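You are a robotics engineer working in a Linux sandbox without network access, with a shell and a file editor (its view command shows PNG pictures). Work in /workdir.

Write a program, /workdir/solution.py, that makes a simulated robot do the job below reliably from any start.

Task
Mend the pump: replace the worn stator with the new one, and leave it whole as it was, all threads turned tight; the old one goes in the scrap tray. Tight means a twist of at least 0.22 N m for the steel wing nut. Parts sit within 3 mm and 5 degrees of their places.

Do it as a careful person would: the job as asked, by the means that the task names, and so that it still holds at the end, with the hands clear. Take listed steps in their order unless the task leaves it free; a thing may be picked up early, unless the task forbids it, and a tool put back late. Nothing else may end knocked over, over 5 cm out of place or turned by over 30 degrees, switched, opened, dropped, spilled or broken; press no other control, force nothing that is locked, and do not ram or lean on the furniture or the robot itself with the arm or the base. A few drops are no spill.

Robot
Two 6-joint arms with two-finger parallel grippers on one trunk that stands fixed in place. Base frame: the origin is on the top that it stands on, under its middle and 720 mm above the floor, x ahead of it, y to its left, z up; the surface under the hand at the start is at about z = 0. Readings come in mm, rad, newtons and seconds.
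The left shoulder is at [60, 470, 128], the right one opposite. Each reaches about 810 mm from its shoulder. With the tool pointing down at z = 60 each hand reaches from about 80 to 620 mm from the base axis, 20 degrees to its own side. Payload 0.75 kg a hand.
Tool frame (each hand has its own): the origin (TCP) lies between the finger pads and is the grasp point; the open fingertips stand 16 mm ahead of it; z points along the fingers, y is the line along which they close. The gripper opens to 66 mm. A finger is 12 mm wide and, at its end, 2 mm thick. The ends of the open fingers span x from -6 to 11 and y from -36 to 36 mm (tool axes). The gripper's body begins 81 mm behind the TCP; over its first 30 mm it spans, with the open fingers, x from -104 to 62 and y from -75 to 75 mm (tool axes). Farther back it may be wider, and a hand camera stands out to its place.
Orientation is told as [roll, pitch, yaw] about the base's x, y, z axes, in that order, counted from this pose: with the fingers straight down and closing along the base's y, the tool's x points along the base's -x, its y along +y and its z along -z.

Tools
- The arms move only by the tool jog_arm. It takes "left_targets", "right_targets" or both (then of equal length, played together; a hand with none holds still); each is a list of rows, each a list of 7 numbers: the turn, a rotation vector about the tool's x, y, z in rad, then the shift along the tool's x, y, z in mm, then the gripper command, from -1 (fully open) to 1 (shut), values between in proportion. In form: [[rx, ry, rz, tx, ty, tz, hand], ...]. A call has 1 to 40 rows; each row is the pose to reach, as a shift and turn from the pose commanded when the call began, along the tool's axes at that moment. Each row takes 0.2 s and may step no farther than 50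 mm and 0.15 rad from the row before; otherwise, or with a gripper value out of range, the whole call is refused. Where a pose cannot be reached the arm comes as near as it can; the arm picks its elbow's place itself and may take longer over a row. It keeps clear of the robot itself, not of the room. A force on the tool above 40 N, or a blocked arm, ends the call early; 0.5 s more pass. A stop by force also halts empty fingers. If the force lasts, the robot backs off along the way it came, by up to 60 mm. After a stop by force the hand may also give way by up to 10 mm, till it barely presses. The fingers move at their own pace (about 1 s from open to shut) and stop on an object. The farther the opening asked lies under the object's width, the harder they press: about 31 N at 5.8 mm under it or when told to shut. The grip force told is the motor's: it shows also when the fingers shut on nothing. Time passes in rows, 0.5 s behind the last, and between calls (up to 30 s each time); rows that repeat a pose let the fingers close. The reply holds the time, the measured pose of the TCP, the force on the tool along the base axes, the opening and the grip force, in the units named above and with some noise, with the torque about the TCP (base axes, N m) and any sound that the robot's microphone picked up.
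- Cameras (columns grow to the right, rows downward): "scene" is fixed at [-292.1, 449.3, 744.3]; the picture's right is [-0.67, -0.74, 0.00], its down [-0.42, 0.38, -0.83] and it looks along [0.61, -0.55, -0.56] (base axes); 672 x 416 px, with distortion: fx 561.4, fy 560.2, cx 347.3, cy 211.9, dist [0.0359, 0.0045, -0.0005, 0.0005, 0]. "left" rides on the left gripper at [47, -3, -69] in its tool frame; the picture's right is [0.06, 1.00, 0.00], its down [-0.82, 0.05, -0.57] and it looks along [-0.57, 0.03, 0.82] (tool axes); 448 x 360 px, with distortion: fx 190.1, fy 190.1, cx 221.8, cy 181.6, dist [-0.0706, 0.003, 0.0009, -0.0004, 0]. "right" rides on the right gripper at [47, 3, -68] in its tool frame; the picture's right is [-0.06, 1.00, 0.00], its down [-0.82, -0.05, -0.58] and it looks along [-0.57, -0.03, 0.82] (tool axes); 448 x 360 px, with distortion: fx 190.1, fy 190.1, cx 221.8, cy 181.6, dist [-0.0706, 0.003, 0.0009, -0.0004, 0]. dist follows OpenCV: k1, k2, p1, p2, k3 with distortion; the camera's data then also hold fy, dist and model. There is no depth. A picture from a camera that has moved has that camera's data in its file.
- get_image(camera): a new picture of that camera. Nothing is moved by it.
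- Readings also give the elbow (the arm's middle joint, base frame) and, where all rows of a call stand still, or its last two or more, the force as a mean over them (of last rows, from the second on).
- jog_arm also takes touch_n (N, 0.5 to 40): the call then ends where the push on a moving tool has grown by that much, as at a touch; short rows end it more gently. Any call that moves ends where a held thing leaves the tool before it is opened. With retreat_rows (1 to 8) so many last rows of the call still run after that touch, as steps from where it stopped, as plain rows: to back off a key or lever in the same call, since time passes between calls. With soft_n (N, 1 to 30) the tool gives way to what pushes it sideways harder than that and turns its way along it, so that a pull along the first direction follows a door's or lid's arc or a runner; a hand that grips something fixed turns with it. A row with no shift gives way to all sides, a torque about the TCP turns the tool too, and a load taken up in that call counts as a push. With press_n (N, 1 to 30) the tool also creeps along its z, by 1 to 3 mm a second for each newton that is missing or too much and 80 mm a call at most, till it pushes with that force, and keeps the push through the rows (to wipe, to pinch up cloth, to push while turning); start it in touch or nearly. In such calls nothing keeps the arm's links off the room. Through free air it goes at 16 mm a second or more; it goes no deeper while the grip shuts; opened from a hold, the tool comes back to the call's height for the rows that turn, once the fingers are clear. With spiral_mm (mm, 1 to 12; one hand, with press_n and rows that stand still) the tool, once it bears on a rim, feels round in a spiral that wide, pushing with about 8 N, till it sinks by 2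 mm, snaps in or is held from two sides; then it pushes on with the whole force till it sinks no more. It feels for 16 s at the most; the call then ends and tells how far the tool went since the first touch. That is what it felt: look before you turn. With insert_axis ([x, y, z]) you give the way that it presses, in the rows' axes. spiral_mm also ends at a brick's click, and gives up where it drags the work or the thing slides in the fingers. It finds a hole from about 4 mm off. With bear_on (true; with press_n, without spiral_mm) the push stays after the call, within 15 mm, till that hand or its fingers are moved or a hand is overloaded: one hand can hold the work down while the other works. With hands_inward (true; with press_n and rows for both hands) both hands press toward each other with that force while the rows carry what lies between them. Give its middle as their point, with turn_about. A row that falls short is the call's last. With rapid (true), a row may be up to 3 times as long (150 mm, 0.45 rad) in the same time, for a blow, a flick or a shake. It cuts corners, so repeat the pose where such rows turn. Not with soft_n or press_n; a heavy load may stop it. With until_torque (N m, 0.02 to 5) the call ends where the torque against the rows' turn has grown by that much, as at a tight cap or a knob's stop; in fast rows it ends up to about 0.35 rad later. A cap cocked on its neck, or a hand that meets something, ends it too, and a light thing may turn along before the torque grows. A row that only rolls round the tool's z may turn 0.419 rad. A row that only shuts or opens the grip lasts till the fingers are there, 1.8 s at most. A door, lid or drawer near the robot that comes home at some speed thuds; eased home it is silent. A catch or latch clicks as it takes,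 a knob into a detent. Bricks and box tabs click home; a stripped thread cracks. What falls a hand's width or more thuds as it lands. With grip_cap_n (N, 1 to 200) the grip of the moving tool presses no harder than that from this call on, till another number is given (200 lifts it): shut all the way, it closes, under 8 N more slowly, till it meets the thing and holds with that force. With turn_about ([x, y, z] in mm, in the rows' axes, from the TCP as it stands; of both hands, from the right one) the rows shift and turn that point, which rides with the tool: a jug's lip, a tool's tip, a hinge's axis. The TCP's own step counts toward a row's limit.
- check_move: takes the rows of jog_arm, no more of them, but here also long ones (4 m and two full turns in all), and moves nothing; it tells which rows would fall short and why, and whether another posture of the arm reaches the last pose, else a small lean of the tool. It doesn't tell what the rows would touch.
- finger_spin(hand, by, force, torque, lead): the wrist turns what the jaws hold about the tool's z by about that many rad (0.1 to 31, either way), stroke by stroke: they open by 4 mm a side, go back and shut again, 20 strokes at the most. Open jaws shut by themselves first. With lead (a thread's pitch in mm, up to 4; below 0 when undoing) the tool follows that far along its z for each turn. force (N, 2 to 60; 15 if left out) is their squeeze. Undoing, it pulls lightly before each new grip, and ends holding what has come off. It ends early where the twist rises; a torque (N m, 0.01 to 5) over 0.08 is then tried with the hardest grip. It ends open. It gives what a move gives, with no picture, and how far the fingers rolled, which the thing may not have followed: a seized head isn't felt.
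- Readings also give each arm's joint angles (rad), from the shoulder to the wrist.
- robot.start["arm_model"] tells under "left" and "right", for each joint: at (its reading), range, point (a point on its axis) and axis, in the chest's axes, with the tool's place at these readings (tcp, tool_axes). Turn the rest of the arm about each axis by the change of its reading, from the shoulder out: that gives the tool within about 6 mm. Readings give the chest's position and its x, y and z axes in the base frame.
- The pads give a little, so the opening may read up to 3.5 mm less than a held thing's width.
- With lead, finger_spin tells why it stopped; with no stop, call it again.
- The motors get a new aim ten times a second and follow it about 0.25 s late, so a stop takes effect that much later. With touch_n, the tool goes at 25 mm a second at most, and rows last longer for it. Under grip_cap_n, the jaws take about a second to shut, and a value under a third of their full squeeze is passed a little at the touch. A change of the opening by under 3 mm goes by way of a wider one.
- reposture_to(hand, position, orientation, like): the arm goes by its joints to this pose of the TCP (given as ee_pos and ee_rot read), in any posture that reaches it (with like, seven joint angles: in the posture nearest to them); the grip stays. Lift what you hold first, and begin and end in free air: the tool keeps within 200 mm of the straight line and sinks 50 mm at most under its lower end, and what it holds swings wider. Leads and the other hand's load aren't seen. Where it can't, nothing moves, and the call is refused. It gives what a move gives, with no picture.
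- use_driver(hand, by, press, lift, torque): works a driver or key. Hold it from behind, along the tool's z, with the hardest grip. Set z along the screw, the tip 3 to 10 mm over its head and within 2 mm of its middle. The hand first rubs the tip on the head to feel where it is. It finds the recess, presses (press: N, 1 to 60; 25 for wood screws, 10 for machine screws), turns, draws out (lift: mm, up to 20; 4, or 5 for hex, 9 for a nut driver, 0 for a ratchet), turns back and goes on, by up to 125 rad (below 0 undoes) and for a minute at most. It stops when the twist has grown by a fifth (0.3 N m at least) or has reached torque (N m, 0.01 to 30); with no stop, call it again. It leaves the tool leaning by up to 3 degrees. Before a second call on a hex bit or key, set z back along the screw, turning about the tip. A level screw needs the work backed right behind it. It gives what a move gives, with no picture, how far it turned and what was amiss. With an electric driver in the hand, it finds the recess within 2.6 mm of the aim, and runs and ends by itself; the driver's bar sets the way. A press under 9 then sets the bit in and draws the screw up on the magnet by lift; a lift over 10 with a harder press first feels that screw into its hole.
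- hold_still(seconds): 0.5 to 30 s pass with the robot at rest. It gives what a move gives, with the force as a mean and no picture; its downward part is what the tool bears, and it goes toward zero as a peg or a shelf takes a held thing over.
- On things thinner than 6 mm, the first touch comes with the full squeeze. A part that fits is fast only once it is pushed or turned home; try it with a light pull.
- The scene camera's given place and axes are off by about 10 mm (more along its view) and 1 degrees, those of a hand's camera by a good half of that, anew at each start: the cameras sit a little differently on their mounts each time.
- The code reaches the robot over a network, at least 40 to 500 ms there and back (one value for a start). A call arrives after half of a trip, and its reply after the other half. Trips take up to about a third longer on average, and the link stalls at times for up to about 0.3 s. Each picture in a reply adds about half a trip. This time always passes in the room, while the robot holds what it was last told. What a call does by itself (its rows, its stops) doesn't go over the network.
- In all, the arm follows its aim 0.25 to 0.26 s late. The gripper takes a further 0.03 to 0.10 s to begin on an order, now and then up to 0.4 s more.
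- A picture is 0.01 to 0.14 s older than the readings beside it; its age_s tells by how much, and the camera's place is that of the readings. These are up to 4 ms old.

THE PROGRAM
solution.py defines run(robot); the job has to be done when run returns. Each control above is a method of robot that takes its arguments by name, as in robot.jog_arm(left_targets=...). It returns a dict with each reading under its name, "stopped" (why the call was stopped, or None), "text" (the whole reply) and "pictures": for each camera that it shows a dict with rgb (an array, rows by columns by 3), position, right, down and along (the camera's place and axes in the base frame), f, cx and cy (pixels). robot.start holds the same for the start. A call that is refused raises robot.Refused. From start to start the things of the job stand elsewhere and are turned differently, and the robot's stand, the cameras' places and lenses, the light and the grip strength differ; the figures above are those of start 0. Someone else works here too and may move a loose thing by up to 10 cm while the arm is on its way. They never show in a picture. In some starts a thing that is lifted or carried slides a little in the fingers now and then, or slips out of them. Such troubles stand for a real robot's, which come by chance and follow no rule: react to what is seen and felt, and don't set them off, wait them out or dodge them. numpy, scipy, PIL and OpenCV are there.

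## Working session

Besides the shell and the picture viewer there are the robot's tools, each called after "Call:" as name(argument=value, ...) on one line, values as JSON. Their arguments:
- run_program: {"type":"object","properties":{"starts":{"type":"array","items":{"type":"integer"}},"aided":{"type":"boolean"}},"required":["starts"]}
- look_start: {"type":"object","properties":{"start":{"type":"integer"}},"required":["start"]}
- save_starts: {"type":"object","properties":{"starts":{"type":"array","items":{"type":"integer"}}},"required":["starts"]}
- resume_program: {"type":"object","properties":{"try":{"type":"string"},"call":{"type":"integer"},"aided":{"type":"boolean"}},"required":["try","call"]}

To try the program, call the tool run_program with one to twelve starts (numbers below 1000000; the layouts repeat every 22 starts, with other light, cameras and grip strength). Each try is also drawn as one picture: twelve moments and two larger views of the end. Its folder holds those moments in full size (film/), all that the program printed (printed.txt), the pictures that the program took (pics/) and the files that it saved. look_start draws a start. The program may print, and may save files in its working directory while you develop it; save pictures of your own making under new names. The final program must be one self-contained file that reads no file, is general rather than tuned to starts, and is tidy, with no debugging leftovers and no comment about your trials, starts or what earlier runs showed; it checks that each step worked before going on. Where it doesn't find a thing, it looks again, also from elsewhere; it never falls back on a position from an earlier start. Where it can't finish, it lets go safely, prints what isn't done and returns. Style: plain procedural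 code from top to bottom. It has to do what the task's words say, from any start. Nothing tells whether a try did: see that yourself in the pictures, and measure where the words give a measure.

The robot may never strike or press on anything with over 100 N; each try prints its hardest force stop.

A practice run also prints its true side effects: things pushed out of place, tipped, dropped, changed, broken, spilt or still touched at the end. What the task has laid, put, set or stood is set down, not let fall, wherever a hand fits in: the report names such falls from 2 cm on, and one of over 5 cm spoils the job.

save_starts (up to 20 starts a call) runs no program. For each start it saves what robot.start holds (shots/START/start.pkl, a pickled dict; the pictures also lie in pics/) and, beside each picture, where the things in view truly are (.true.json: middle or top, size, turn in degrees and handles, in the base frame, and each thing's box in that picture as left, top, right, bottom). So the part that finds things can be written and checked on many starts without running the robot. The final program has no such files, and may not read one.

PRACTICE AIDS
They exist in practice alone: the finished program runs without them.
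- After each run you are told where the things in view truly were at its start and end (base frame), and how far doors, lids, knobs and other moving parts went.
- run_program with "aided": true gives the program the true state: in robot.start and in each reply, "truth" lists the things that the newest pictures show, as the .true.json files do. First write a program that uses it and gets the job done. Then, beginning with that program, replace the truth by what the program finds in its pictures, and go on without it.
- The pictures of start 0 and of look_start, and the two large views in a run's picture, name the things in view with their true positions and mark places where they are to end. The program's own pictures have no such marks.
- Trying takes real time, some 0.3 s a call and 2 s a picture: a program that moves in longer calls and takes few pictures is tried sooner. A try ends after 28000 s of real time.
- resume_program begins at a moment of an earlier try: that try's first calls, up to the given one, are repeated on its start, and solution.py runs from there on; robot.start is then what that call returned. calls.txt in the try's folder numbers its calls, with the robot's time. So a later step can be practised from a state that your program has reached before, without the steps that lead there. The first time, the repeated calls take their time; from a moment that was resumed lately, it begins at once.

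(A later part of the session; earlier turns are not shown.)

Call:
run_program(starts=[0,2], aided=true)

```text
start 0: the program ran to its end; ended at 551 s after 260 calls; force stops 0; side effects: pump stator worn is still touched; picture: runs/020_start0/film.png
truly, at the start (base frame, mm): new stator middle [370.0, 200.0, 36.0], turned -101.0 degrees; pump seal ring middle [277.0, 0.0, 122.0], turned -90.0 degrees; pump outlet flange middle [277.0, 0.0, 153.0], turned -90.0 degrees; steel wing nut middle [277.0, 62.0, 151.0], turned -90.0 degrees; steel wing nut middle [277.0, -62.0, 151.0], turned -90.0 degrees; worn stator middle [277.0, 0.0, 80.0], turned -90.0 degrees; scrap tray top [219.0, -249.0, 4.0], turned -120.0 degrees; scrap tray middle [219.0, -249.0, 20.0], turned -120.0 degrees; mould yoke middle [325.0, 369.0, 9.0], turned -90.0 degrees
truly, at the end (base frame, mm): new stator middle [370.0, 200.0, 36.0], turned -101.0 degrees; pump seal ring middle [143.0, -59.0, 6.0], turned -60.0 degrees; pump outlet flange middle [395.0, -156.0, 26.0], turned 0.0 degrees; steel wing nut middle [154.0, 56.0, 12.0], turned -120.0 degrees; steel wing nut middle [396.0, -60.0, 12.0], turned -120.0 degrees; worn stator middle [204.0, -274.0, 211.0], turned -94.0 degrees; scrap tray top [219.0, -249.0, 4.0], turned -120.0 degrees; scrap tray middle [219.0, -249.0, 20.0], turned -120.0 degrees; mould yoke middle [325.0, 369.0, 9.0], turned -90.0 degrees; mould yoke middle [325.0, 425.0, 9.0], turned -90.0 degrees; mould partition middle [328.0, 487.0, 29.0], turned -90.0 degrees; mould partition middle [328.0, 529.0, 29.0], turned -90.0 degrees; pump leaflet middle [537.0, -417.0, 133.0], turned -88.0 degrees; mould partition middle [328.0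, 571.0, 29.0], turned -90.0 degrees; mould partition middle [328.0, 613.0, 29.0], turned -90.0 degrees
ay 3 0.00 False False
    recognise scrap tray 4 0.00 False False
    travel right [220.4 -243.8 163.2] [209.1 -261.9 250.0] head 56.04 room 49.96
    look right False 0.81 [0.2 0.1 0.2] [2.0 -1.0 -0.9]
      colour 0.47
      colour 0.49
    recognise scrap tray 2 0.71 [216.8 -252.0 -0.1] 60.33
    travel right [209.6 -264.2 248.3] [217.5 -250.8 157.2] head 60.59 room 44.00
    look right False 0.83 [-0.1 -0.0 -0.0] [-1.4 0.8 1.1]
    held worn stator False 0.95 [7.4 -0.1 73.0] [-0.0 0.0 -0.0] at [216.1 -251.6 91.6]
    recognise scrap tray 1 0.00 False False
    recognise scrap tray 3 0.00 False False
    recognise scrap tray 2 0.00 False False
    travel right [216.4 -250.6 165.0] [205.6 -268.5 250.0] head 55.89 room 51.61
    look right False 0.82 [0.0 0.0 0.1] [1.1 -0.2 -0.4]
      colour 0.45
      colour 0.46
    recognise scrap tray 2 0.44 [208.2 -262.3 -0.0] -27.79
    travel right [205.7 -270.3 247.2] [228.2 -268.4 250.0] head 124.62 room 131.87
    look right too little of the pump
      colour 0.52
      colour 0.57
    recognise scrap tray 2 0.55 [221.6 -247.3 -0.0] 63.43
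    travel right [225.0 -271.6 251.4] [197.3 -247.5 250.0] head -12.89 room 135.01
    look right False 0.92 [0.1 -0.1 -0.3] [-1.8 -0.7 -0.2]
      colour 0.46
      colour 0.47
    recognise scrap tray 2 0.75 [219.7 -245.6 -0.1] 60.11
    travel right [194.8 -250.7 252.2] [220.4 -244.4 157.2] head 60.37 room 44.00
    look right False 0.84 [-0.1 0.0 0.0] [-0.5 0.7 0.3]
    held worn stator False 0.95 [7.4 -0.1 73.0] [-0.0 -0.0 0.0] at [219.3 -244.9 91.0]
    recognise scrap tray 1 0.00 False False
    recognise scrap tray 3 0.00 False False
    recognise scrap tray 4 0.00 False False
    travel right [219.5 -244.3 164.4] [208.6 -262.2 250.0] head 56.14 room 50.88
    look right False 0.83 [0.1 0.1 0.1] [1.7 -0.5 -0.5]
      colour 0.46
      colour 0.49
    recognise scrap tray 2 0.66 [216.4 -250.4 -0.1] 61.83
Traceback (most recent call last):
  File "<string>", line 27, in drive
  File "/workdir/src/j_job.py", line 85, in <lambda>
    steps += [lambda: pick(tray_arm, parts["worn"], lean_for(tray_arm, parts["worn"])), lambda: scrap(tray_arm, parts["tray"])]
                                                                                                ~~~~~^^^^^^^^^^^^^^^^^^^^^^^^^
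  File "/workdir/src/h_handle.py", line 208, in scrap
    raise Unfinished(f"the {part['name']} could not be put in the tray")
<run_path>.Unfinished: the worn stator could not be put in the tray

start 2: the program ran to its end; ended at 1292 s after 823 calls; force stops 0; side effects: pump nut is still touched; picture: runs/020_start2/film.png
truly, at the start (base frame, mm): new stator middle [167.0, 153.0, 36.0], turned -101.0 degrees; pump outlet flange middle [277.0, -50.0, 153.0], turned -90.0 degrees; steel wing nut middle [277.0, 12.0, 151.0], turned -90.0 degrees; steel wing nut middle [277.0, -112.0, 151.0], turned -90.0 degrees; worn stator middle [277.0, -50.0, 80.0], turned -90.0 degrees; scrap tray top [315.0, -291.0, 4.0], turned -54.0 degrees; mould partition middle [328.0, 479.0, 29.0], turned -90.0 degrees; mould partition middle [328.0, 437.0, 29.0], turned -90.0 degrees; mould partition middle [328.0, 521.0, 29.0], turned -90.0 degrees; mould partition middle [242.0, 479.0, 29.0], turned -90.0 degrees; mould partition middle [242.0, 437.0, 29.0], turned -90.0 degrees; mould partition middle [242.0, 521.0, 29.0], turned -90.0 degrees; mould partition middle [328.0, 563.0, 29.0], turned -90.0 degrees; mould partition middle [242.0, 563.0, 29.0], turned -90.0 degrees; mould yoke middle [325.0, 375.0, 9.0], turned -90.0 degrees; scrap tray middle [315.0, -291.0, 20.0], turned -54.0 degrees
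truly, at the end (base frame, mm): new stator middle [277.0, -50.0, 80.0], turned -86.0 degrees; pump seal ring middle [277.0, -49.0, 122.0], turned -75.0 degrees; pump outlet flange middle [278.0, -52.0, 156.0], turned -90.0 degrees; steel wing nut middle [277.0, 12.0, 187.0], turned 119.0 degrees; steel wing nut middle [277.0, -112.0, 148.0], turned 152.0 degrees; worn stator middle [318.0, -292.0, 40.0], turned -114.0 degrees; scrap tray middle [315.0, -291.0, 20.0], turned -54.0 degrees; mould yoke middle [325.0, 319.0, 9.0], turned -90.0 degrees; mould yoke middle [325.0, 375.0, 9.0], turned -90.0 degrees; pump leaflet middle [583.0, -421.0, 133.0], turned -93.0 degrees
5 -0.5]
    held left wing nut False 0.71 [-0.4 -0.0 20.2] [0.1 0.1 -0.1] at [273.5 14.4 162.5]
      lower [0.9 5.4] F [2.1 -4.3 1.4] borne 0.00
      lower [1.2 4.8] F [1.7 -4.4 1.0] borne -0.40
      lower [1.0 1.2] F [0.1 -2.6 0.1] borne -1.30
      lower [1.2 1.2] F [-0.2 1.9 -0.6] borne -2.00
      lower [0.8 1.4] F [0.0 -0.5 0.7] borne -0.70
      lower [0.5 1.0] F [-0.4 -1.3 4.1] borne 2.70
      lower [0.6 0.5] F [-1.4 3.4 0.8] borne -0.60
      lower [1.4 -0.3] F [-3.3 10.6 -0.2] borne -1.60
      lower [1.3 -0.4] F [-2.7 6.8 7.8] borne 6.40
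      lower [1.3 -0.5] F [-4.3 8.3 10.5] borne 9.10
    enter [0.0 0.0] 146.96 [1.3 -0.5] T[277, 11] foot 148 yaw -35 tilt 2
      tug 4 -0.10 6.50 13.70
      tug 7 0.01 3.90 13.70
      tug 10 0.03 0.80 13.70
      tug 13 0.14 -1.20 13.70
      tug 16 4.24 -1.70 13.70
      tug 19 7.45 -1.80 13.70
    travel left [274.6 8.3 194.9] [274.6 8.3 220.0] [273.9 14.2 220.0] [273.9 14.2 202.8] head -13.06 room 24.21
    look left False 0.65 [-0.0 0.0 0.0] [0.0 0.2 0.0]
    held left wing nut False 0.74 [-0.1 -0.1 19.8] [-0.2 -0.1 -0.4] at [277.9 14.2 171.3]
      lower [0.6 4.0] F [2.5 -4.8 0.8] borne -0.60
      lower [1.2 2.3] F [2.9 -3.7 0.3] borne -0.80
      lower [1.2 0.9] F [1.7 -5.3 0.1] borne -0.70
    look left False 0.66 [-0.3 -0.1 -0.1] [-0.4 1.2 -0.4]
    held left wing nut False 0.71 [-0.0 -0.1 19.7] [-0.2 0.0 0.1] at [273.1 13.8 163.5]
      lower [0.3 9.0] F [1.0 -3.0 0.6] borne 0.50
      lower [0.9 7.7] F [-2.1 2.4 -0.1] borne -0.45
      lower [0.7 8.3] F [0.3 0.5 -0.4] borne -0.75
      lower [1.2 3.6] F [0.1 -1.6 0.8] borne 0.45
      lower [0.6 1.9] F [-0.1 -0.7 1.4] borne 0.80
      lower [1.6 0.1] F [0.1 -0.7 7.4] borne 6.80
      lower [1.5 0.1] F [-1.3 3.2 8.9] borne 8.30
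    enter [0.0 0.0] 147.56 [1.5 0.1] T[277, 11] foot 149 yaw -35 tilt 1
      tug 4 0.11 2.20 13.70
      tug 7 0.11 0.10 13.70
      tug 10 2.91 -1.60 13.70
      tug 13 5.21 -1.70 13.70
Traceback (most recent call last):
  File "<string>", line 27, in drive
  File "/workdir/src/j_job.py", line 90, in <lambda>
    steps += [lambda n=n: pick(nut_arm(n), parts[n]), lambda n=n: start_thread(nut_arm(n)), lambda n=n: tighten(nut_arm(n), parts[n])]
                                                                  ~~~~~~~~~~~~^^^^^^^^^^^^
  File "/workdir/src/i_nuts.py", line 69, in start_thread
    raise Unfinished(f"the {nut['name']} does not take the thread")
<run_path>.Unfinished: the left wing nut does not take the thread
```

View /workdir/runs/020_start2/film.png

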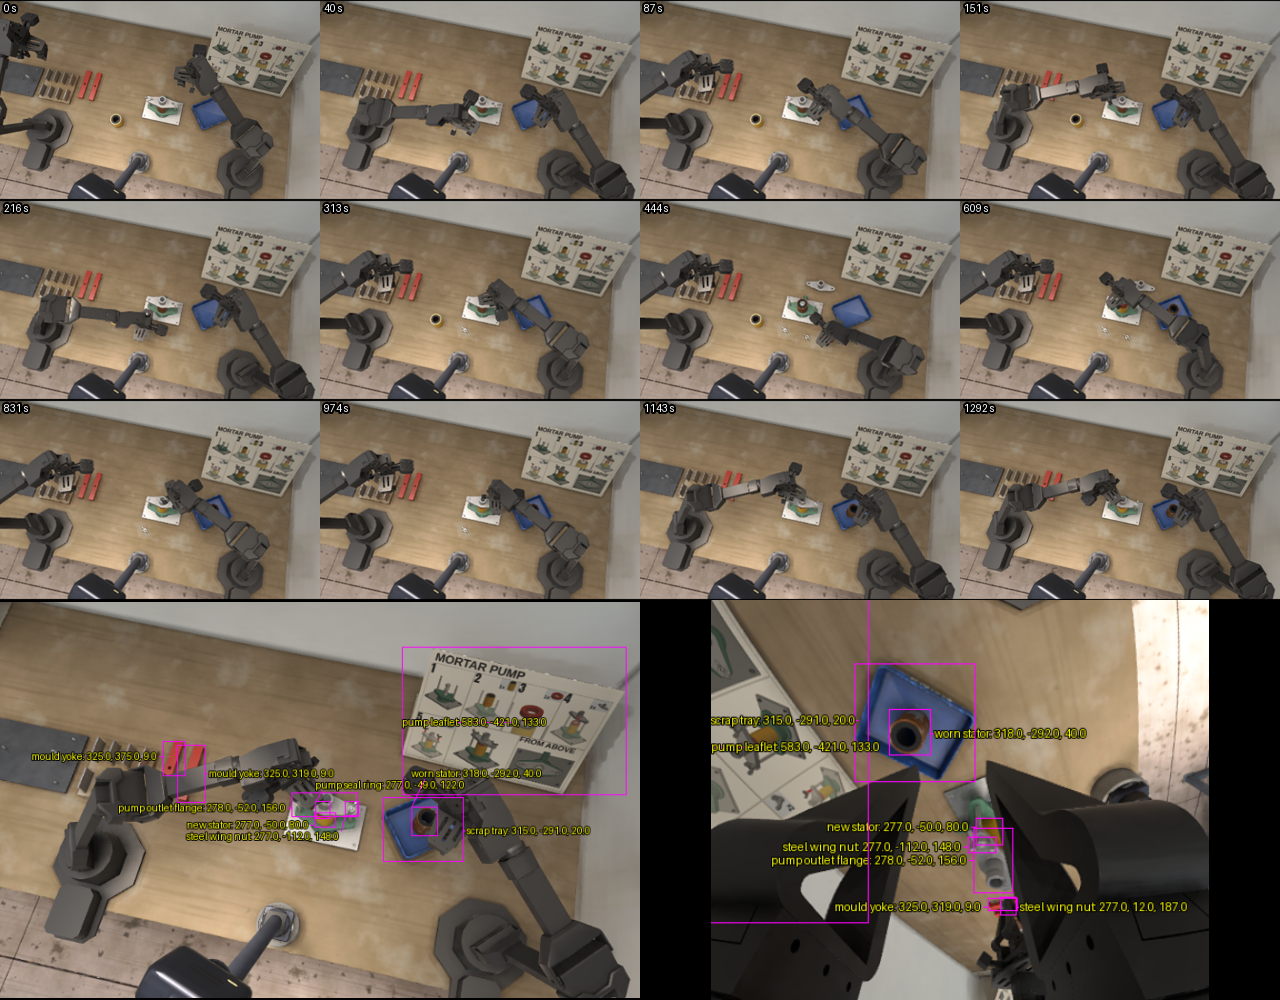

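```bash
cd /workdir; grep -n -v "lower \|colour\|stroke" runs/020_start2/printed.txt | sed -n 1,260p | cut -c1-170
```

```text
1:mount left 0.94 [43.5 -5.3 -60.2]
2:mount right 0.96 [48.4 6.0 -72.8]
3:pump [0, 1, 2] [274.4 -47.9 0.0] 0.02
4:    travel left [230.1 298.4 296.8] [200.8 127.3 265.0] head -67.22 room 132.87
5:    look left True 0.74 [-0.6 0.4 -0.2] [2.4 8.0 1.0]
6:    recognise new stator 0 0.00 False False
11:    recognise scrap tray 4 0.70 [313.8 -289.8 -0.0] -54.03
12:    travel left [202.9 138.5 265.7] [130.1 -6.6 265.0] head -15.96 room 21.50
13:    look left False 0.41 [-0.4 0.5 0.3] [2.0 1.5 1.7]
14:    look left True 0.77 [-0.1 -0.2 -0.1] [-3.8 6.7 -6.5]
16:    recognise new stator 1 0.73 [166.3 155.2 -0.1] -0.00
17:    travel left [128.8 2.9 256.0] [128.8 2.9 256.0] [348.6 82.5 265.0] [348.6 82.5 265.0] head -119.67 room 21.48
18:    look left False 0.77 [-0.1 -0.4 0.2] [-0.6 6.5 -0.9]
19:    travel left [347.2 87.7 266.6] [232.5 53.8 265.0] head -67.61 room 89.12
20:    look left False 0.77 [-0.1 0.2 -0.1] [0.9 0.8 -0.3]
21:    travel left [236.7 51.3 257.5] [236.7 51.3 257.5] [230.3 300.0 298.0] [230.3 300.0 298.0] head -68.75 room 81.58
22:    travel right [228.9 -300.6 297.3] [187.1 -216.7 265.0] head 62.67 room 141.53
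23:    look right True 0.84 [-0.3 0.1 -0.1] [1.2 0.2 -0.6]
24:    travel right [184.0 -220.6 267.2] [335.8 -184.7 265.0] head 114.17 room 107.88
25:    look right False 0.85 [-0.0 -0.3 -0.1] [-0.9 -1.8 1.6]
26:    travel right [333.4 -189.5 270.2] [127.0 -76.0 265.0] head 10.79 room 21.09
27:    look right False 0.84 [-0.0 -0.3 0.1] [-2.3 -1.7 -2.8]
28:    travel right [125.5 -81.0 265.0] [223.6 -145.4 265.0] head 62.50 room 19.89
29:    look right False 0.85 [-0.1 0.1 0.0] [0.0 0.0 0.4]
30:STEP 0 time 85.10
31:    travel right [222.6 -144.9 268.0] [229.9 -300.0 298.0] head 68.75 room 93.24
32:    travel left [230.7 298.7 301.6] [274.3 14.1 209.5] head -89.98 room 29.16
33:    look left False 0.79 [0.1 0.0 0.1] [-0.4 1.2 -0.7]
34:    recognise left wing nut 1 0.71 [274.3 14.1 139.9] -0.02
37:    look left False 0.76 [0.0 -0.1 0.1] [-0.4 0.7 -0.2]
38:    recognise left wing nut 1 0.64 [274.3 14.0 139.9] 0.71
43:    at grip [1.3 -0.3] T[277, 12] foot 140 yaw -90 tilt 0
55:      tug 4 0.10 -9.00 13.60
57:      tug 4 0.11 -3.80 13.60
58:      tug 7 0.14 -6.40 13.60
59:      tug 10 0.26 -8.20 13.60
61:      tug 4 2.21 -0.60 13.60
62:      tug 7 6.31 -1.30 13.60
63:    look left False 0.79 [-0.2 -0.2 -0.1] [-1.7 0.1 0.9]
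64:    held left wing nut False 0.33 [-0.7 0.6 21.3] [-0.2 0.0 -0.6] at [272.7 17.6 176.2]
65:    held left wing nut True 0.74 [0.4 -0.0 19.2] [0.4 0.0 -23.4] at [272.0 16.7 178.3]
66:STEP 1 time 192.20
67:    travel left [272.1 17.0 197.5] [272.1 17.0 220.0] [154.3 11.7 220.0] [154.3 11.7 59.2] head -96.56 room 23.55
68:    look left too little of the pump
69:    held left wing nut False 0.76 [0.3 -0.1 19.4] [0.5 0.5 0.4] at [157.0 14.6 42.5]
76:    set down -0.33 T[157, 12] foot 0 yaw -120 tilt 1
77:    look left too little of the pump
78:    recognise left wing nut 1 0.77 [154.8 11.8 -0.2] -29.87
79:STEP 2 time 216.70
80:    travel left [154.5 10.4 61.5] [154.5 10.4 100.0] [230.3 300.0 298.0] [230.3 300.0 298.0] head -68.75 room 20.59
81:    travel right [228.9 -300.3 302.2] [274.4 -109.9 209.5] head 90.02 room 29.11
82:    look right False 0.84 [0.1 -0.0 -0.1] [0.6 -1.0 0.2]
83:    recognise right wing nut 1 0.80 [274.3 -109.9 140.0] 0.58
88:    look right False 0.83 [0.1 0.0 -0.1] [-0.0 0.1 -0.7]
89:    recognise right wing nut 1 0.78 [274.3 -109.9 140.0] -0.17
95:    at grip [0.4 0.8] T[277, -112] foot 140 yaw -90 tilt 0
107:      tug 4 -0.01 -6.90 13.80
108:      tug 7 0.10 -9.90 13.80
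110:      tug 4 0.00 -5.10 13.90
111:      tug 7 0.10 -11.40 13.90
113:      tug 4 1.61 -1.10 13.80
114:      tug 7 3.56 -1.80 13.80
115:      tug 10 5.77 -1.50 13.80
116:    look right False 0.85 [-0.1 -0.1 -0.1] [1.5 -0.2 1.1]
117:    held right wing nut False 0.44 [0.2 -0.3 21.3] [-0.0 -0.1 0.9] at [274.9 -112.6 171.4]
118:    held right wing nut True 0.85 [0.6 -0.3 20.6] [-0.3 -0.0 -22.8] at [275.3 -112.4 172.1]
119:STEP 3 time 327.10
120:    travel right [275.1 -112.3 192.7] [275.1 -112.3 220.0] [142.2 -95.3 220.0] [142.2 -95.3 60.6] head 82.76 room 21.31
121:    look right too little of the pump
122:    held right wing nut False 0.84 [-0.1 -0.1 21.3] [-0.4 0.1 -0.4] at [143.7 -92.3 47.8]
129:    set down 1.50 T[147, -101] foot 0 yaw -120 tilt 0
130:    look right too little of the pump
131:    recognise right wing nut 1 0.76 [143.2 -97.2 1.6] 150.17
132:STEP 4 time 351.40
133:    travel right [143.7 -96.9 64.1] [143.7 -96.9 220.0] [277.4 -47.9 225.5] [277.4 -47.9 225.5] head 0.02 room 22.25
134:    look right False 0.85 [-0.0 -0.2 -0.1] [-0.2 -0.4 0.6]
135:    recognise outlet flange 1 0.83 [274.4 -47.9 127.9] -0.02
139:    look right False 0.83 [0.1 0.1 -0.0] [-0.1 -0.4 -0.4]
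140:    recognise outlet flange 1 0.81 [274.3 -47.9 127.9] -0.03
151:    at grip [0.1 0.8] T[277, -50] foot 128 yaw -90 tilt 0
152:    look right False 0.84 [-0.0 0.1 0.1] [0.7 0.2 -0.1]
153:    held outlet flange False 0.86 [3.1 -0.2 42.7] [-0.2 0.1 0.1] at [274.3 -47.5 166.9]
154:STEP 5 time 381.60
155:    travel right [277.4 -47.3 209.7] [277.4 -47.3 220.0] [421.4 -107.9 220.0] [421.4 -107.9 82.8] head 0.02 room 17.90
156:    look right too little of the pump
157:    held outlet flange False 0.86 [3.1 -0.2 42.8] [-0.0 0.0 0.0] at [419.9 -106.2 47.2]
165:    set down -1.32 T[424, -112] foot 0 yaw -91 tilt 0
166:    look right too little of the pump
167:    recognise outlet flange 1 0.81 [420.1 -110.2 -1.4] -0.52
168:STEP 6 time 404.10
169:    travel right [422.2 -108.5 93.1] [422.2 -108.5 140.0] [275.9 -45.3 197.1] [275.9 -45.3 197.1] head 60.02 room 28.62
170:    look right False 0.89 [-0.1 -0.0 0.1] [0.0 -0.1 -0.0]
172:    recognise seal ring 1 0.87 [274.3 -48.0 116.1] 0.02
178:    look right False 0.89 [0.1 0.1 -0.1] [0.2 -0.1 -0.1]
180:    recognise seal ring 1 0.89 [274.3 -48.0 116.1] 0.02
188:    at grip [0.9 -2.0] T[277, -50] foot 116 yaw -90 tilt 0
189:    look right False 0.87 [0.1 0.1 -0.0] [0.3 -0.2 -0.0]
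190:    held seal ring False 0.89 [2.0 0.0 21.6] [0.3 0.2 0.0] at [274.7 -49.2 139.2]
191:STEP 7 time 429.90
192:    travel right [275.9 -47.1 160.7] [275.9 -47.1 220.0] [167.4 -202.0 220.0] [167.4 -202.0 61.6] head 59.89 room 17.18
193:    look right False 0.84 [-0.2 -0.1 -0.2] [1.6 -0.7 -0.6]
194:    held seal ring False 0.88 [1.9 -0.0 21.7] [0.3 -0.3 0.0] at [170.6 -202.7 48.5]
201:    set down 0.57 T[169, -207] foot 0 yaw -90 tilt 0
202:    look right False 0.83 [-0.2 0.1 -0.3] [-0.0 0.9 0.5]
204:    recognise seal ring 1 0.94 [166.8 -204.5 0.9] 0.01
205:STEP 8 time 449.80
206:    travel right [166.7 -201.0 51.8] [166.7 -201.0 220.0] [275.9 -45.3 220.0] [275.9 -45.3 197.1] head 60.02 room 21.18
207:    look right False 0.90 [-0.1 -0.1 0.0] [-0.5 -0.1 0.3]
208:    recognise worn stator 1 0.87 [274.4 -48.0 43.9] 0.02
213:    look right False 0.90 [0.1 0.1 -0.1] [0.5 -0.1 -0.2]
214:    recognise worn stator 1 0.91 [274.5 -48.0 43.9] 0.02
223:    at grip [0.4 -1.1] T[277, -50] foot 44 yaw -90 tilt 0
224:    look right False 0.92 [-0.0 0.1 0.0] [0.1 -0.0 -0.3]
225:    held worn stator False 0.90 [1.3 -0.3 70.8] [1.2 -0.7 0.0] at [272.5 -46.1 147.2]
226:STEP 9 time 481.60
227:    travel right [273.1 -45.4 218.0] [273.1 -45.4 260.0] [316.3 -288.0 260.0] [316.3 -288.0 154.7] head 35.65 room 23.07
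228:    look right too little of the pump
229:    held worn stator False 0.91 [1.4 -0.3 70.8] [-0.0 0.0 0.0] at [312.5 -289.5 90.3]
231:    recognise scrap tray 1 0.78 [312.3 -289.0 0.3] -54.06
242:    set down -1.03 T[318, -292] foot 4 yaw -114 tilt 0
243:    look right too little of the pump
244:    recognise worn stator 1 0.94 [314.0 -289.6 3.0] -23.69
245:STEP 10 time 504.70
246:    travel right [317.2 -288.9 115.6] [229.9 -300.0 298.0] head 68.75 room 22.95
247:    travel left [229.2 301.0 301.5] [229.2 301.0 301.5] [165.7 157.4 118.5] [165.7 157.4 118.5] head -75.00 room 27.60
248:    look left False 0.79 [-0.1 0.2 -0.0] [1.0 1.0 2.8]
250:    recognise new stator 1 0.85 [166.2 152.4 -0.1] -0.00
256:    look left False 0.81 [-0.1 0.2 -0.0] [-0.3 1.1 0.0]
258:    recognise new stator 1 0.84 [166.1 152.5 0.4] -0.01
263:    at grip [1.2 0.5] T[167, 153] foot 0 yaw -101 tilt 0
264:    look left False 0.77 [-0.1 -0.0 0.0] [0.5 -0.7 -0.2]
265:    held new stator False 0.86 [16.2 -0.2 70.8] [-0.0 0.1 -0.0] at [167.1 151.8 27.3]
266:STEP 11 time 532.40
267:    travel left [166.1 155.4 99.9] [166.1 155.4 260.0] [272.4 -44.9 252.2] [272.4 -44.9 230.3] head -59.61 room 30.62
268:    look left False 0.86 [0.1 0.0 -0.0] [0.1 1.3 -0.4]
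269:    held new stator False 0.84 [16.5 -0.4 70.7] [0.0 0.2 -0.0] at [273.9 -46.5 135.2]
270:    look left False 0.86 [-0.0 0.0 -0.0] [0.1 0.2 -0.1]
271:    held new stator False 0.85 [16.5 -0.4 70.7] [-0.0 0.0 -0.0] at [274.0 -46.4 135.1]
284:    enter [0.0 0.0] 43.38 [1.5 -0.6] T[277, -51] foot 44 yaw -86 tilt 0
285:    look left False 0.75 [-0.0 0.1 0.0] [0.1 0.1 0.3]
287:    recognise new stator 1 0.81 [274.3 -47.8 43.7] 15.03
288:    seated [-0.0 0.0 -0.3] T[277, -50] foot 44 yaw -86 tilt 0
289:STEP 12 time 563.80
290:    travel left [272.3 -46.0 202.8] [230.3 300.0 298.0] head -68.75 room 45.82
291:    travel right [229.7 -302.3 301.9] [169.0 -202.4 59.4] head 45.01 room 28.81
292:    look right False 0.85 [-0.2 0.1 -0.0] [0.3 -0.5 -0.3]
294:    recognise seal ring 1 0.97 [167.0 -204.7 1.1] 0.01
300:    look right False 0.87 [0.1 0.1 -0.2] [0.3 0.4 1.1]
302:    recognise seal ring 1 0.96 [166.6 -204.8 1.5] 0.00
306:    at grip [0.8 0.6] T[169, -207] foot 0 yaw -90 tilt 0
307:    look right False 0.87 [0.0 0.0 0.1] [0.0 0.0 0.4]
308:    held seal ring False 0.92 [2.8 -0.0 24.9] [-0.2 0.1 0.0] at [166.2 -207.4 31.5]
309:STEP 13 time 593.00
310:    travel right [168.3 -205.0 56.4] [168.3 -205.0 220.0] [275.8 -45.3 220.0] [275.8 -45.3 182.6] head 59.76 room 33.36
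311:    look right False 0.89 [-0.1 -0.1 -0.2] [-0.5 0.6 -0.3]
312:    held seal ring False 0.88 [2.8 -0.1 25.0] [0.1 -0.0 0.0] at [273.7 -45.5 162.4]
316:    look right False 0.87 [0.1 0.0 0.0] [0.5 -0.5 0.1]
317:    held seal ring False 0.91 [2.8 -0.0 25.0] [-0.0 0.1 0.0] at [274.5 -48.4 136.0]
326:    enter [0.0 0.0] 115.86 [0.4 -0.1] T[277, -50] foot 116 yaw -75 tilt 0
327:    look right False 0.90 [-0.1 -0.1 0.0] [-0.6 0.5 0.4]
329:    recognise seal ring 1 0.95 [274.4 -47.9 116.0] 15.23
330:    seated [0.0 -0.1 0.0] T[277, -50] foot 116 yaw -75 tilt 0
331:STEP 14 time 620.60
332:    travel right [274.6 -44.2 190.5] [274.6 -44.2 190.5] [423.1 -110.3 180.0] [423.1 -110.3 96.1] head -0.52 room 29.73
333:    look right too little of the pump
334:    recognise outlet flange 1 0.77 [420.3 -109.4 -1.3] -0.53
339:    look right too little of the pump
340:    recognise outlet flange 1 0.82 [420.0 -109.5 -1.3] -0.47
347:    at grip [0.8 -0.7] T[424, -112] foot 0 yaw -91 tilt 0
348:    look right too little of the pump
349:    held outlet flange False 0.90 [3.0 -0.0 41.7] [-0.2 0.3 0.0] at [420.3 -110.7 33.3]
350:STEP 15 time 646.10
351:    travel right [423.3 -110.5 74.9] [423.3 -110.5 220.0] [277.2 -47.9 224.3] [277.2 -47.9 224.3] head -0.24 room 31.88
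352:    look right False 0.85 [0.0 -0.1 0.1] [-0.8 0.7 -0.2]
353:    held outlet flange False 0.87 [3.0 -0.1 41.7] [-0.0 0.0 -0.1] at [275.2 -45.3 177.5]
359:    look right False 0.87 [-0.0 -0.1 -0.0] [-0.2 -0.1 0.0]
360:    held outlet flange False 0.83 [3.0 -0.1 41.7] [-0.0 -0.0 -0.0] at [275.1 -47.7 162.1]
370:    enter [0.0 0.0] 128.17 [0.4 0.2] T[277, -51] foot 128 yaw -90 tilt 0
371:    look right False 0.85 [0.0 -0.1 0.0] [-0.5 0.1 0.1]
372:    recognise outlet flange 1 0.83 [274.4 -47.9 127.9] -0.18
373:    seated [0.0 -0.1 -0.1] T[277, -51] foot 128 yaw -90 tilt 0
374:STEP 16 time 675.10
375:    travel right [277.0 -48.4 221.3] [277.0 -48.4 260.0] [143.2 -97.2 260.0] [143.2 -97.2 71.1] head 60.17 room -1.17
376:    look right False 0.85 [-0.1 -0.1 -0.1] [0.6 0.1 -1.5]
377:    recognise right wing nut 1 0.78 [144.8 -98.6 1.6] 150.19
383:    look right False 0.85 [-0.1 -0.1 -0.2] [0.2 0.6 0.1]
384:    recognise right wing nut 1 0.80 [144.4 -98.4 1.6] 149.61
389:    at grip [0.3 1.0] T[147, -100] foot 0 yaw -120 tilt 0
390:    look right too little of the pump
391:    held right wing nut False 0.82 [-1.0 -0.0 23.5] [-0.0 -0.1 0.3] at [144.6 -98.4 28.8]
392:STEP 17 time 701.20
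393:    travel right [144.1 -99.2 52.3] [144.1 -99.2 220.0] [274.7 -110.8 220.0] [274.7 -110.8 206.1] head 110.27 room -7.01
394:    look right False 0.79 [-0.1 -0.2 0.0] [-0.8 0.2 0.7]
395:    held right wing nut False 0.84 [-1.1 -0.2 23.8] [0.1 0.8 0.2] at [273.8 -109.0 192.8]
401:    look right False 0.81 [-0.1 -0.0 -0.1] [0.2 -0.2 0.2]
402:    held right wing nut False 0.82 [-1.1 -0.1 23.7] [0.1 0.5 -0.1] at [275.4 -110.4 162.3]
406:    enter [0.0 0.0] 150.71 [1.4 3.2] T[279, -113] foot 151 yaw -70 tilt 0
407:    look right False 0.80 [-0.0 0.0 0.1] [-0.1 0.3 0.1]
408:    held right wing nut False 0.82 [-1.4 -0.2 24.4] [-0.1 1.0 1.3] at [274.0 -109.5 179.7]
417:    look right False 0.79 [-0.1 -0.0 -0.1] [-0.0 -0.1 -0.2]
418:    held right wing nut False 0.81 [-1.4 -0.0 24.5] [-0.3 0.5 0.1] at [274.9 -108.9 161.5]
422:    enter [0.0 0.0] 147.59 [0.8 0.1] T[277, -112] foot 147 yaw -69 tilt 0
423:      tug 4 0.00 -2.20 14.80
424:      tug 7 0.11 -6.00 14.80
425:      tug 10 0.11 -9.40 14.80
426:STEP 18 time 745.40
436:    tstep 9 -0.34 J7 -0.353 144.82 13.70 [-1.2 0.1 0.1] 0.08 T[277, -112] foot 141 yaw -75 tilt 0
437:    tstep 9 -0.25 J7 -0.253 144.81 13.70 [-1.3 0.6 0.3] 0.06 T[277, -112] foot 141 yaw -81 tilt 0
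438:    tstep 9 -0.15 J7 -0.150 144.70 13.70 [-1.6 -0.8 -0.5] 0.06 T[277, -112] foot 141 yaw -87 tilt 0
439:    tstep 9 -0.05 J7 -0.063 144.88 13.70 [-0.8 -1.1 -0.1] 0.09 T[277, -112] foot 141 yaw -92 tilt 0
440:    tstep 9 0.05 J7 0.040 144.86 13.70 [-1.6 -1.0 0.1] 0.06 T[277, -112] foot 141 yaw -98 tilt 0
441:    tstep 9 0.15 J7 0.141 144.85 13.70 [-1.6 -0.2 -0.6] 0.10 T[277, -112] foot 141 yaw -104 tilt 0
442:    tstep 9 0.25 J7 0.236 144.85 13.70 [-0.2 1.1 -0.4] 0.04 T[277, -112] foot 141 yaw -109 tilt 0
443:    tstep 9 0.34 J7 0.340 144.73 13.70 [-1.3 0.3 -0.4] 0.07 T[277, -112] foot 141 yaw -115 tilt 0
444:    tstep 9 0.44 J7 0.433 144.63 13.70 [-2.3 0.5 0.5] 0.06 T[277, -112] foot 141 yaw -121 tilt 0
445:    tstep 9 0.54 J7 0.532 144.61 13.60 [-1.4 1.2 -0.3] 0.04 T[277, -112] foot 141 yaw -127 tilt 0
446:    tstep 9 0.64 J7 0.627 144.60 13.60 [-0.9 0.7 -1.0] 0.09 T[277, -112] foot 141 yaw -132 tilt 0
447:    tstep 9 0.74 J7 0.723 144.48 13.60 [-0.1 0.5 0.3] 0.10 T[277, -112] foot 141 yaw -138 tilt 0
448:    tstep 9 0.83 J7 0.829 144.47 13.60 [0.1 1.2 0.1] 0.04 T[277, -112] foot 141 yaw -144 tilt 0
449:    tstep 9 0.93 J7 0.927 144.35 13.60 [-0.5 3.8 0.6] 0.05 T[277, -112] foot 141 yaw -149 tilt 0
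450:    tstep 9 1.03 J7 1.026 144.34 13.60 [-0.6 3.4 -0.1] 0.09 T[277, -112] foot 141 yaw -155 tilt 0
451:    tstep 9 1.13 J7 1.119 144.42 13.60 [0.8 2.7 -0.4] 0.05 T[277, -112] foot 141 yaw -160 tilt 0
452:    tstep 9 1.23 J7 1.220 144.41 13.60 [0.3 3.0 1.2] 0.06 T[277, -112] foot 141 yaw -166 tilt 0
453:    tstep 9 1.33 J7 1.318 144.40 13.60 [-0.1 1.9 -0.4] 0.08 T[277, -112] foot 141 yaw -172 tilt 0
454:    tstep 9 1.42 J7 1.419 144.29 13.60 [-0.3 3.1 0.3] 0.05 T[277, -112] foot 141 yaw -177 tilt 0
455:    tstep 9 1.52 J7 1.517 144.08 13.60 [0.0 3.2 0.3] 0.09 T[277, -112] foot 141 yaw 177 tilt 0
456:    tstep 9 1.62 J7 1.618 144.08 13.60 [0.3 3.5 -0.2] 0.08 T[277, -112] foot 141 yaw 171 tilt 0
457:    tstep 9 1.72 J7 1.712 144.07 13.60 [1.3 3.7 -0.1] 0.09 T[277, -112] foot 141 yaw 166 tilt 0
458:    tstep 9 1.82 J7 1.813 144.07 13.60 [0.6 2.8 -0.2] 0.04 T[277, -112] foot 141 yaw 160 tilt 0
459:    tstep 9 1.91 J7 1.913 144.05 13.60 [-0.2 3.3 0.0] 0.04 T[277, -112] foot 141 yaw 154 tilt 0
460:    tstep 9 2.01 J7 2.005 144.16 13.60 [-0.3 3.0 0.8] 0.07 T[277, -112] foot 141 yaw 149 tilt 0
461:    tstep 9 2.11 J7 2.105 144.15 13.60 [0.1 1.9 -0.3] 0.05 T[277, -112] foot 141 yaw 143 tilt 0
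462:    tstep 9 2.21 J7 2.204 144.16 13.60 [1.6 4.8 0.1] 0.07 T[277, -112] foot 141 yaw 137 tilt 0
463:    tstep 9 2.31 J7 2.304 144.16 13.60 [1.4 4.1 -0.2] 0.06 T[277, -112] foot 141 yaw 132 tilt 0
464:    tstep 9 2.41 J7 2.396 144.06 13.60 [0.6 3.0 -0.3] 0.06 T[277, -112] foot 141 yaw 126 tilt 0
465:    tstep 9 2.50 J7 2.494 143.96 13.60 [2.1 4.7 -1.6] 0.05 T[277, -112] foot 141 yaw 121 tilt 0
466:    tstep 9 2.60 J7 2.594 143.96 13.60 [2.3 6.4 -0.4] 0.03 T[277, -112] foot 141 yaw 115 tilt 0
467:    tstep 9 2.70 J7 2.690 143.95 13.60 [1.8 3.9 -0.2] 0.07 T[277, -112] foot 141 yaw 110 tilt 0
468:    tstep 10 -0.34 J7 -0.346 144.30 13.60 [-1.3 -0.1 0.2] 0.05 T[277, -112] foot 141 yaw 104 tilt 0
469:    tstep 10 -0.25 J7 -0.250 144.30 13.60 [-0.6 0.2 0.2] 0.04 T[277, -112] foot 141 yaw 98 tilt 0
470:    tstep 10 -0.15 J7 -0.155 144.29 13.60 [0.1 0.0 0.9] 0.07 T[277, -112] foot 141 yaw 93 tilt 0
471:    tstep 10 -0.05 J7 -0.052 144.28 13.60 [-0.6 1.5 -0.2] 0.06 T[277, -112] foot 140 yaw 87 tilt 0
472:    tstep 10 0.05 J7 0.042 144.17 13.60 [-2.0 -0.2 -0.5] 0.07 T[277, -112] foot 140 yaw 82 tilt 0
473:    tstep 10 0.15 J7 0.140 144.16 13.60 [-2.5 -0.3 0.5] 0.09 T[277, -112] foot 140 yaw 76 tilt 0
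474:    tstep 10 0.25 J7 0.237 144.15 13.60 [-1.6 1.7 0.6] 0.10 T[277, -112] foot 140 yaw 70 tilt 0
475:    tstep 10 0.34 J7 0.335 144.13 13.60 [-1.7 1.1 -0.6] 0.10 T[277, -112] foot 140 yaw 65 tilt 0
476:    tstep 10 0.44 J7 0.435 144.13 13.60 [-0.5 1.5 -0.5] 0.09 T[277, -112] foot 140 yaw 59 tilt 0
477:    tstep 10 0.54 J7 0.532 144.11 13.60 [-1.1 0.2 1.0] 0.01 T[277, -112] foot 140 yaw 54 tilt 0
478:    tstep 10 0.64 J7 0.628 144.00 13.60 [-2.4 1.5 0.7] 0.06 T[277, -112] foot 140 yaw 48 tilt 0
479:    tstep 10 0.74 J7 0.726 143.98 13.60 [-0.2 0.4 0.7] 0.06 T[277, -112] foot 140 yaw 42 tilt 0
480:    tstep 10 0.83 J7 0.827 143.96 13.60 [-0.6 0.5 -0.3] 0.06 T[277, -112] foot 140 yaw 37 tilt 0
481:    tstep 10 0.93 J7 0.922 143.95 13.60 [-0.1 1.3 0.2] 0.09 T[277, -112] foot 140 yaw 31 tilt 0
482:    tstep 10 1.03 J7 1.026 143.94 13.60 [-0.8 1.7 -0.2] 0.06 T[277, -112] foot 140 yaw 25 tilt 0
483:    tstep 10 1.13 J7 1.124 144.12 13.60 [-1.4 0.7 -0.1] 0.06 T[277, -112] foot 140 yaw 20 tilt 0
484:    tstep 10 1.23 J7 1.222 144.01 13.60 [-0.4 0.3 0.3] 0.06 T[277, -112] foot 140 yaw 14 tilt 0
485:    tstep 10 1.33 J7 1.321 143.99 13.60 [0.2 0.9 -0.8] 0.04 T[277, -112] foot 140 yaw 8 tilt 0
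486:    tstep 10 1.42 J7 1.412 143.99 13.60 [-0.4 3.2 1.1] 0.05 T[277, -112] foot 140 yaw 3 tilt 0
487:    tstep 10 1.52 J7 1.517 143.98 13.60 [0.2 3.6 0.3] 0.11 T[277, -112] foot 140 yaw -3 tilt 0
488:    tstep 10 1.62 J7 1.614 143.78 13.60 [0.2 1.5 -1.1] 0.03 T[277, -112] foot 140 yaw -9 tilt 0
489:    tstep 10 1.72 J7 1.712 143.67 13.60 [0.1 2.9 -0.6] 0.08 T[277, -112] foot 140 yaw -14 tilt 0
```

```bash
cd /workdir; sed -n 426,436p runs/020_start2/printed.txt | cut -c1-150; grep -n "tstep" runs/020_start2/printed.txt | sed -n '54,$p' | awk 'NR%4==0' | cut -c1-130;  grep -n -A14 "tstep" runs/020_start2/printed.txt | tail -28 | cut -c1-150; grep -n -i "went\|nut" runs/020_start2/*.txt | grep -v printed | head
```

```text
STEP 18 time 745.40
    tstroke 146.90 148.46 14.80 [1.2 1.9 0.5] 0.40 None T[277, -112] foot 146 yaw -91 tilt 0
    tstroke 146.28 147.77 14.60 [1.9 4.9 -0.8] 0.50 None T[277, -112] foot 146 yaw 91 tilt 0
    tstroke 145.65 147.56 13.60 [2.1 5.3 -0.4] 0.60 None T[277, -112] foot 145 yaw -74 tilt 0
    tstroke 145.03 147.54 13.60 [2.6 5.1 -0.1] 0.70 None T[277, -112] foot 144 yaw 107 tilt 0
    tstroke 144.40 146.87 13.60 [2.2 5.3 -0.3] 0.40 None T[277, -112] foot 144 yaw -72 tilt 0
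    tstroke 143.78 146.46 13.60 [1.9 5.2 0.6] 0.70 None T[277, -112] foot 143 yaw 109 tilt 0
    tstroke 143.15 146.12 13.60 [1.0 5.3 0.2] 1.10 None T[277, -112] foot 142 yaw -71 tilt 0
    tstroke 142.53 145.35 13.60 [1.6 3.9 -0.5] 0.90 None T[277, -112] foot 142 yaw 110 tilt 0
    tstroke 141.90 144.66 13.60 [1.7 3.7 0.0] 0.80 None T[277, -112] foot 141 yaw -70 tilt 0
    tstep 9 -0.34 J7 -0.353 144.82 13.70 [-1.2 0.1 0.1] 0.08 T[277, -112] foot 141 yaw -75 tilt 0
492:    tstep 10 2.01 J7 2.011 143.66 13.60 [0.9 3.3 -0.1] 0.07 T[277, -112] foot 140 yaw -31 tilt 0
496:    tstep 10 2.41 J7 2.400 143.46 13.60 [2.0 4.8 -0.7] 0.02 T[277, -112] foot 140 yaw -54 tilt 0
500:    tstep 11 -0.34 J7 -0.351 143.81 13.70 [-0.6 0.0 0.4] 0.04 T[277, -112] foot 140 yaw -76 tilt 0
504:    tstep 11 0.05 J7 0.044 143.78 13.60 [-0.8 -0.4 0.2] 0.02 T[277, -112] foot 140 yaw -99 tilt 0
508:    tstep 11 0.44 J7 0.436 143.55 13.60 [-3.7 -0.2 0.1] 0.09 T[277, -112] foot 140 yaw -121 tilt 0
512:    tstep 11 0.83 J7 0.829 143.68 13.60 [-1.9 1.3 0.5] 0.05 T[277, -112] foot 140 yaw -144 tilt 0
516:    tstep 11 1.23 J7 1.220 143.52 13.60 [-1.2 2.0 0.0] 0.11 T[277, -112] foot 140 yaw -167 tilt 0
520:    tstep 11 1.62 J7 1.618 143.18 13.60 [1.8 5.1 -1.2] 0.09 T[277, -112] foot 140 yaw 171 tilt 0
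524:    tstep 11 2.01 J7 2.005 143.26 13.60 [2.5 6.1 -0.5] 0.06 T[277, -112] foot 139 yaw 148 tilt 0
528:    tstep 11 2.41 J7 2.402 143.35 13.60 [1.2 4.7 -0.5] 0.05 T[277, -112] foot 139 yaw 126 tilt 0
532:    tstep 12 -0.34 J7 -0.347 143.61 13.60 [-1.4 0.1 0.2] 0.04 T[277, -112] foot 139 yaw 103 tilt 0
536:    tstep 12 0.05 J7 0.038 143.47 13.60 [0.5 1.8 0.1] 0.09 T[277, -112] foot 139 yaw 81 tilt 0
540:    tstep 12 0.44 J7 0.433 143.23 13.60 [-0.4 0.7 1.5] 0.06 T[277, -112] foot 139 yaw 58 tilt 0
544:    tstep 12 0.83 J7 0.829 143.07 13.60 [0.2 2.6 0.0] 0.07 T[277, -112] foot 139 yaw 36 tilt 0
548:    tstep 12 1.23 J7 1.215 143.21 13.60 [0.7 2.1 -0.5] 0.06 T[277, -112] foot 139 yaw 14 tilt 0
552:    tstep 12 1.62 J7 1.613 143.08 13.60 [0.6 3.7 0.4] 0.08 T[277, -112] foot 139 yaw -9 tilt 0
556:    tstep 12 2.01 J7 2.009 143.05 13.60 [0.5 2.9 -2.0] 0.04 T[277, -112] foot 139 yaw -32 tilt 0
560:    tstep 12 2.41 J7 2.398 142.86 13.60 [1.3 4.1 -0.2] 0.05 T[277, -112] foot 139 yaw -54 tilt 0
564:    tstep 13 -0.34 J7 -0.349 143.49 13.60 [-1.9 1.1 -0.6] 0.08 T[277, -112] foot 139 yaw -76 tilt 0
568:    tstep 13 0.05 J7 0.049 143.06 13.60 [-1.5 0.9 -0.7] 0.04 T[277, -112] foot 139 yaw -99 tilt 0
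572:    tstep 13 0.44 J7 0.433 142.92 13.60 [-0.8 0.4 -0.2] 0.09 T[277, -112] foot 139 yaw -121 tilt 0
576:    tstep 13 0.83 J7 0.829 142.97 13.60 [-0.4 2.0 -0.1] 0.04 T[277, -112] foot 138 yaw -144 tilt 0
580:    tstep 13 1.23 J7 1.220 142.81 13.60 [0.9 2.2 -0.4] 0.11 T[277, -112] foot 138 yaw -166 tilt 0
584:    tstep 13 1.62 J7 1.614 142.68 13.60 [0.6 2.9 0.3] 0.04 T[277, -112] foot 138 yaw 171 tilt 0
588:    tstep 13 2.01 J7 2.011 142.65 13.60 [1.4 4.9 -0.2] 0.09 T[277, -112] foot 138 yaw 149 tilt 0
592:    tstep 13 2.41 J7 2.402 142.45 13.60 [0.8 5.8 0.3] 0.07 T[277, -112] foot 138 yaw 126 tilt 0
596:    tstep 14 -0.34 J7 -0.346 142.99 13.70 [-1.4 -0.2 0.3] 0.04 T[277, -112] foot 138 yaw 104 tilt 0
600:    tstep 14 0.05 J7 0.047 142.98 13.70 [-1.5 0.9 0.4] 0.02 T[277, -112] foot 138 yaw 82 tilt 0
604:    tstep 14 0.44 J7 0.440 142.75 13.70 [-0.6 1.0 0.0] 0.10 T[277, -112] foot 138 yaw 59 tilt 0
608:    tstep 14 0.83 J7 0.829 142.60 13.60 [0.2 1.9 0.4] 0.08 T[277, -112] foot 138 yaw 37 tilt 0
612:    tstep 14 1.23 J7 1.218 142.53 13.60 [0.5 2.1 0.3] 0.09 T[277, -112] foot 138 yaw 14 tilt 0
616:    tstep 14 1.62 J7 1.613 142.38 13.60 [0.9 5.1 -1.1] 0.08 T[277, -112] foot 138 yaw -9 tilt 0
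620:    tstep 14 2.01 J7 2.009 142.35 13.60 [0.9 3.7 0.5] 0.07 T[277, -112] foot 138 yaw -31 tilt 0
624:    tstep 14 2.41 J7 2.407 142.46 13.60 [2.1 6.1 -1.1] 0.07 T[277, -112] foot 138 yaw -54 tilt 0
628:    tstep 15 -0.34 J7 -0.347 142.71 13.60 [-0.5 0.8 2.7] 0.07 T[277, -112] foot 137 yaw -77 tilt 0
632:    tstep 15 0.05 J7 0.044 142.50 13.60 [-1.8 -1.5 -0.1] 0.09 T[277, -112] foot 137 yaw -99 tilt 0
636:    tstep 15 0.44 J7 0.438 142.35 13.60 [-1.2 0.0 0.0] 0.16 T[277, -112] foot 137 yaw -122 tilt 0
640:    tstep 15 0.83 J7 0.829 142.19 13.60 [-2.9 1.8 0.9] 0.10 T[277, -112] foot 137 yaw -144 tilt 0
644:    tstep 15 1.23 J7 1.218 142.22 13.60 [1.0 1.7 -0.9] 0.14 T[277, -112] foot 137 yaw -167 tilt 0
648:    tstep 15 1.62 J7 1.611 142.28 13.60 [0.9 3.6 0.3] 0.14 T[277, -112] foot 137 yaw 171 tilt 0
652:    tstep 15 2.01 J7 1.995 142.07 14.20 [-0.6 3.3 0.9] 0.49 T[277, -112] foot 137 yaw 152 tilt 0
639:    tstep 15 0.74 J7 0.730 142.21 13.60 [-0.1 0.2 -0.3] 0.09 T[277, -112] foot 137 yaw -138 tilt 0
640:    tstep 15 0.83 J7 0.829 142.19 13.60 [-2.9 1.8 0.9] 0.10 T[277, -112] foot 137 yaw -144 tilt 0
641:    tstep 15 0.93 J7 0.927 142.17 13.60 [-1.1 1.8 -0.8] 0.12 T[277, -112] foot 137 yaw -150 tilt 0
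642:    tstep 15 1.03 J7 1.025 142.26 13.60 [-0.8 0.7 -0.3] 0.11 T[277, -112] foot 137 yaw -155 tilt 0
643:    tstep 15 1.13 J7 1.122 142.23 13.60 [0.0 1.9 1.0] 0.16 T[277, -112] foot 137 yaw -161 tilt 0
644:    tstep 15 1.23 J7 1.218 142.22 13.60 [1.0 1.7 -0.9] 0.14 T[277, -112] foot 137 yaw -167 tilt 0
645:    tstep 15 1.33 J7 1.318 142.30 13.60 [0.0 2.0 -0.2] 0.17 T[277, -112] foot 137 yaw -172 tilt 0
646:    tstep 15 1.42 J7 1.417 142.29 13.60 [0.2 3.4 -0.2] 0.17 T[277, -112] foot 137 yaw -178 tilt 0
647:    tstep 15 1.52 J7 1.515 142.28 13.60 [0.5 3.6 0.0] 0.16 T[277, -112] foot 137 yaw 176 tilt 0
648:    tstep 15 1.62 J7 1.611 142.28 13.60 [0.9 3.6 0.3] 0.14 T[277, -112] foot 137 yaw 171 tilt 0
649:    tstep 15 1.72 J7 1.712 142.17 13.60 [0.5 4.5 -0.7] 0.12 T[277, -112] foot 137 yaw 165 tilt 0
650:    tstep 15 1.82 J7 1.810 142.16 13.60 [1.1 3.3 0.5] 0.15 T[277, -112] foot 137 yaw 160 tilt 0
651:    tstep 15 1.91 J7 1.906 142.16 13.60 [0.5 4.6 0.5] 0.19 T[277, -112] foot 137 yaw 154 tilt 0
652:    tstep 15 2.01 J7 1.995 142.07 14.20 [-0.6 3.3 0.9] 0.49 T[277, -112] foot 137 yaw 152 tilt 0
653-    look right False 0.57 [0.4 -0.6 0.2] [-1.9 -1.2 -0.4]
654-    look right True 0.61 [-0.7 -1.0 -0.0] [-3.9 4.7 1.7]
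655-    recognise right wing nut 1 0.45 [273.3 -109.3 139.9] 39.67
656-    recognise right wing nut 3 0.64 [273.5 -109.2 139.8] 62.27
657-STEP 19 time 1043.40
658-    travel right [275.6 -110.3 206.4] [275.6 -110.3 220.0] [229.9 -300.0 298.0] [229.9 -300.0 298.0] head 68.75 room 25.40
659-    travel left [229.7 299.1 303.5] [229.7 299.1 303.5] [154.8 11.8 69.3] [154.8 11.8 69.3] head -119.87 room 18.19
660-    look left too little of the pump
661-    recognise left wing nut 1 0.71 [154.6 12.5 -0.2] -30.44
662-      lower [4.2 12.2] F [0.7 -0.5 1.8] borne 1.40
663-      lower [0.7 3.3] F [0.8 -0.8 -0.3] borne -1.40
664-      lower [0.6 2.1] F [0.1 -0.4 1.1] borne 0.70
665-      lower [1.8 -0.2] F [-0.8 1.3 0.5] borne -0.25
666-    look left too little of the pump
```

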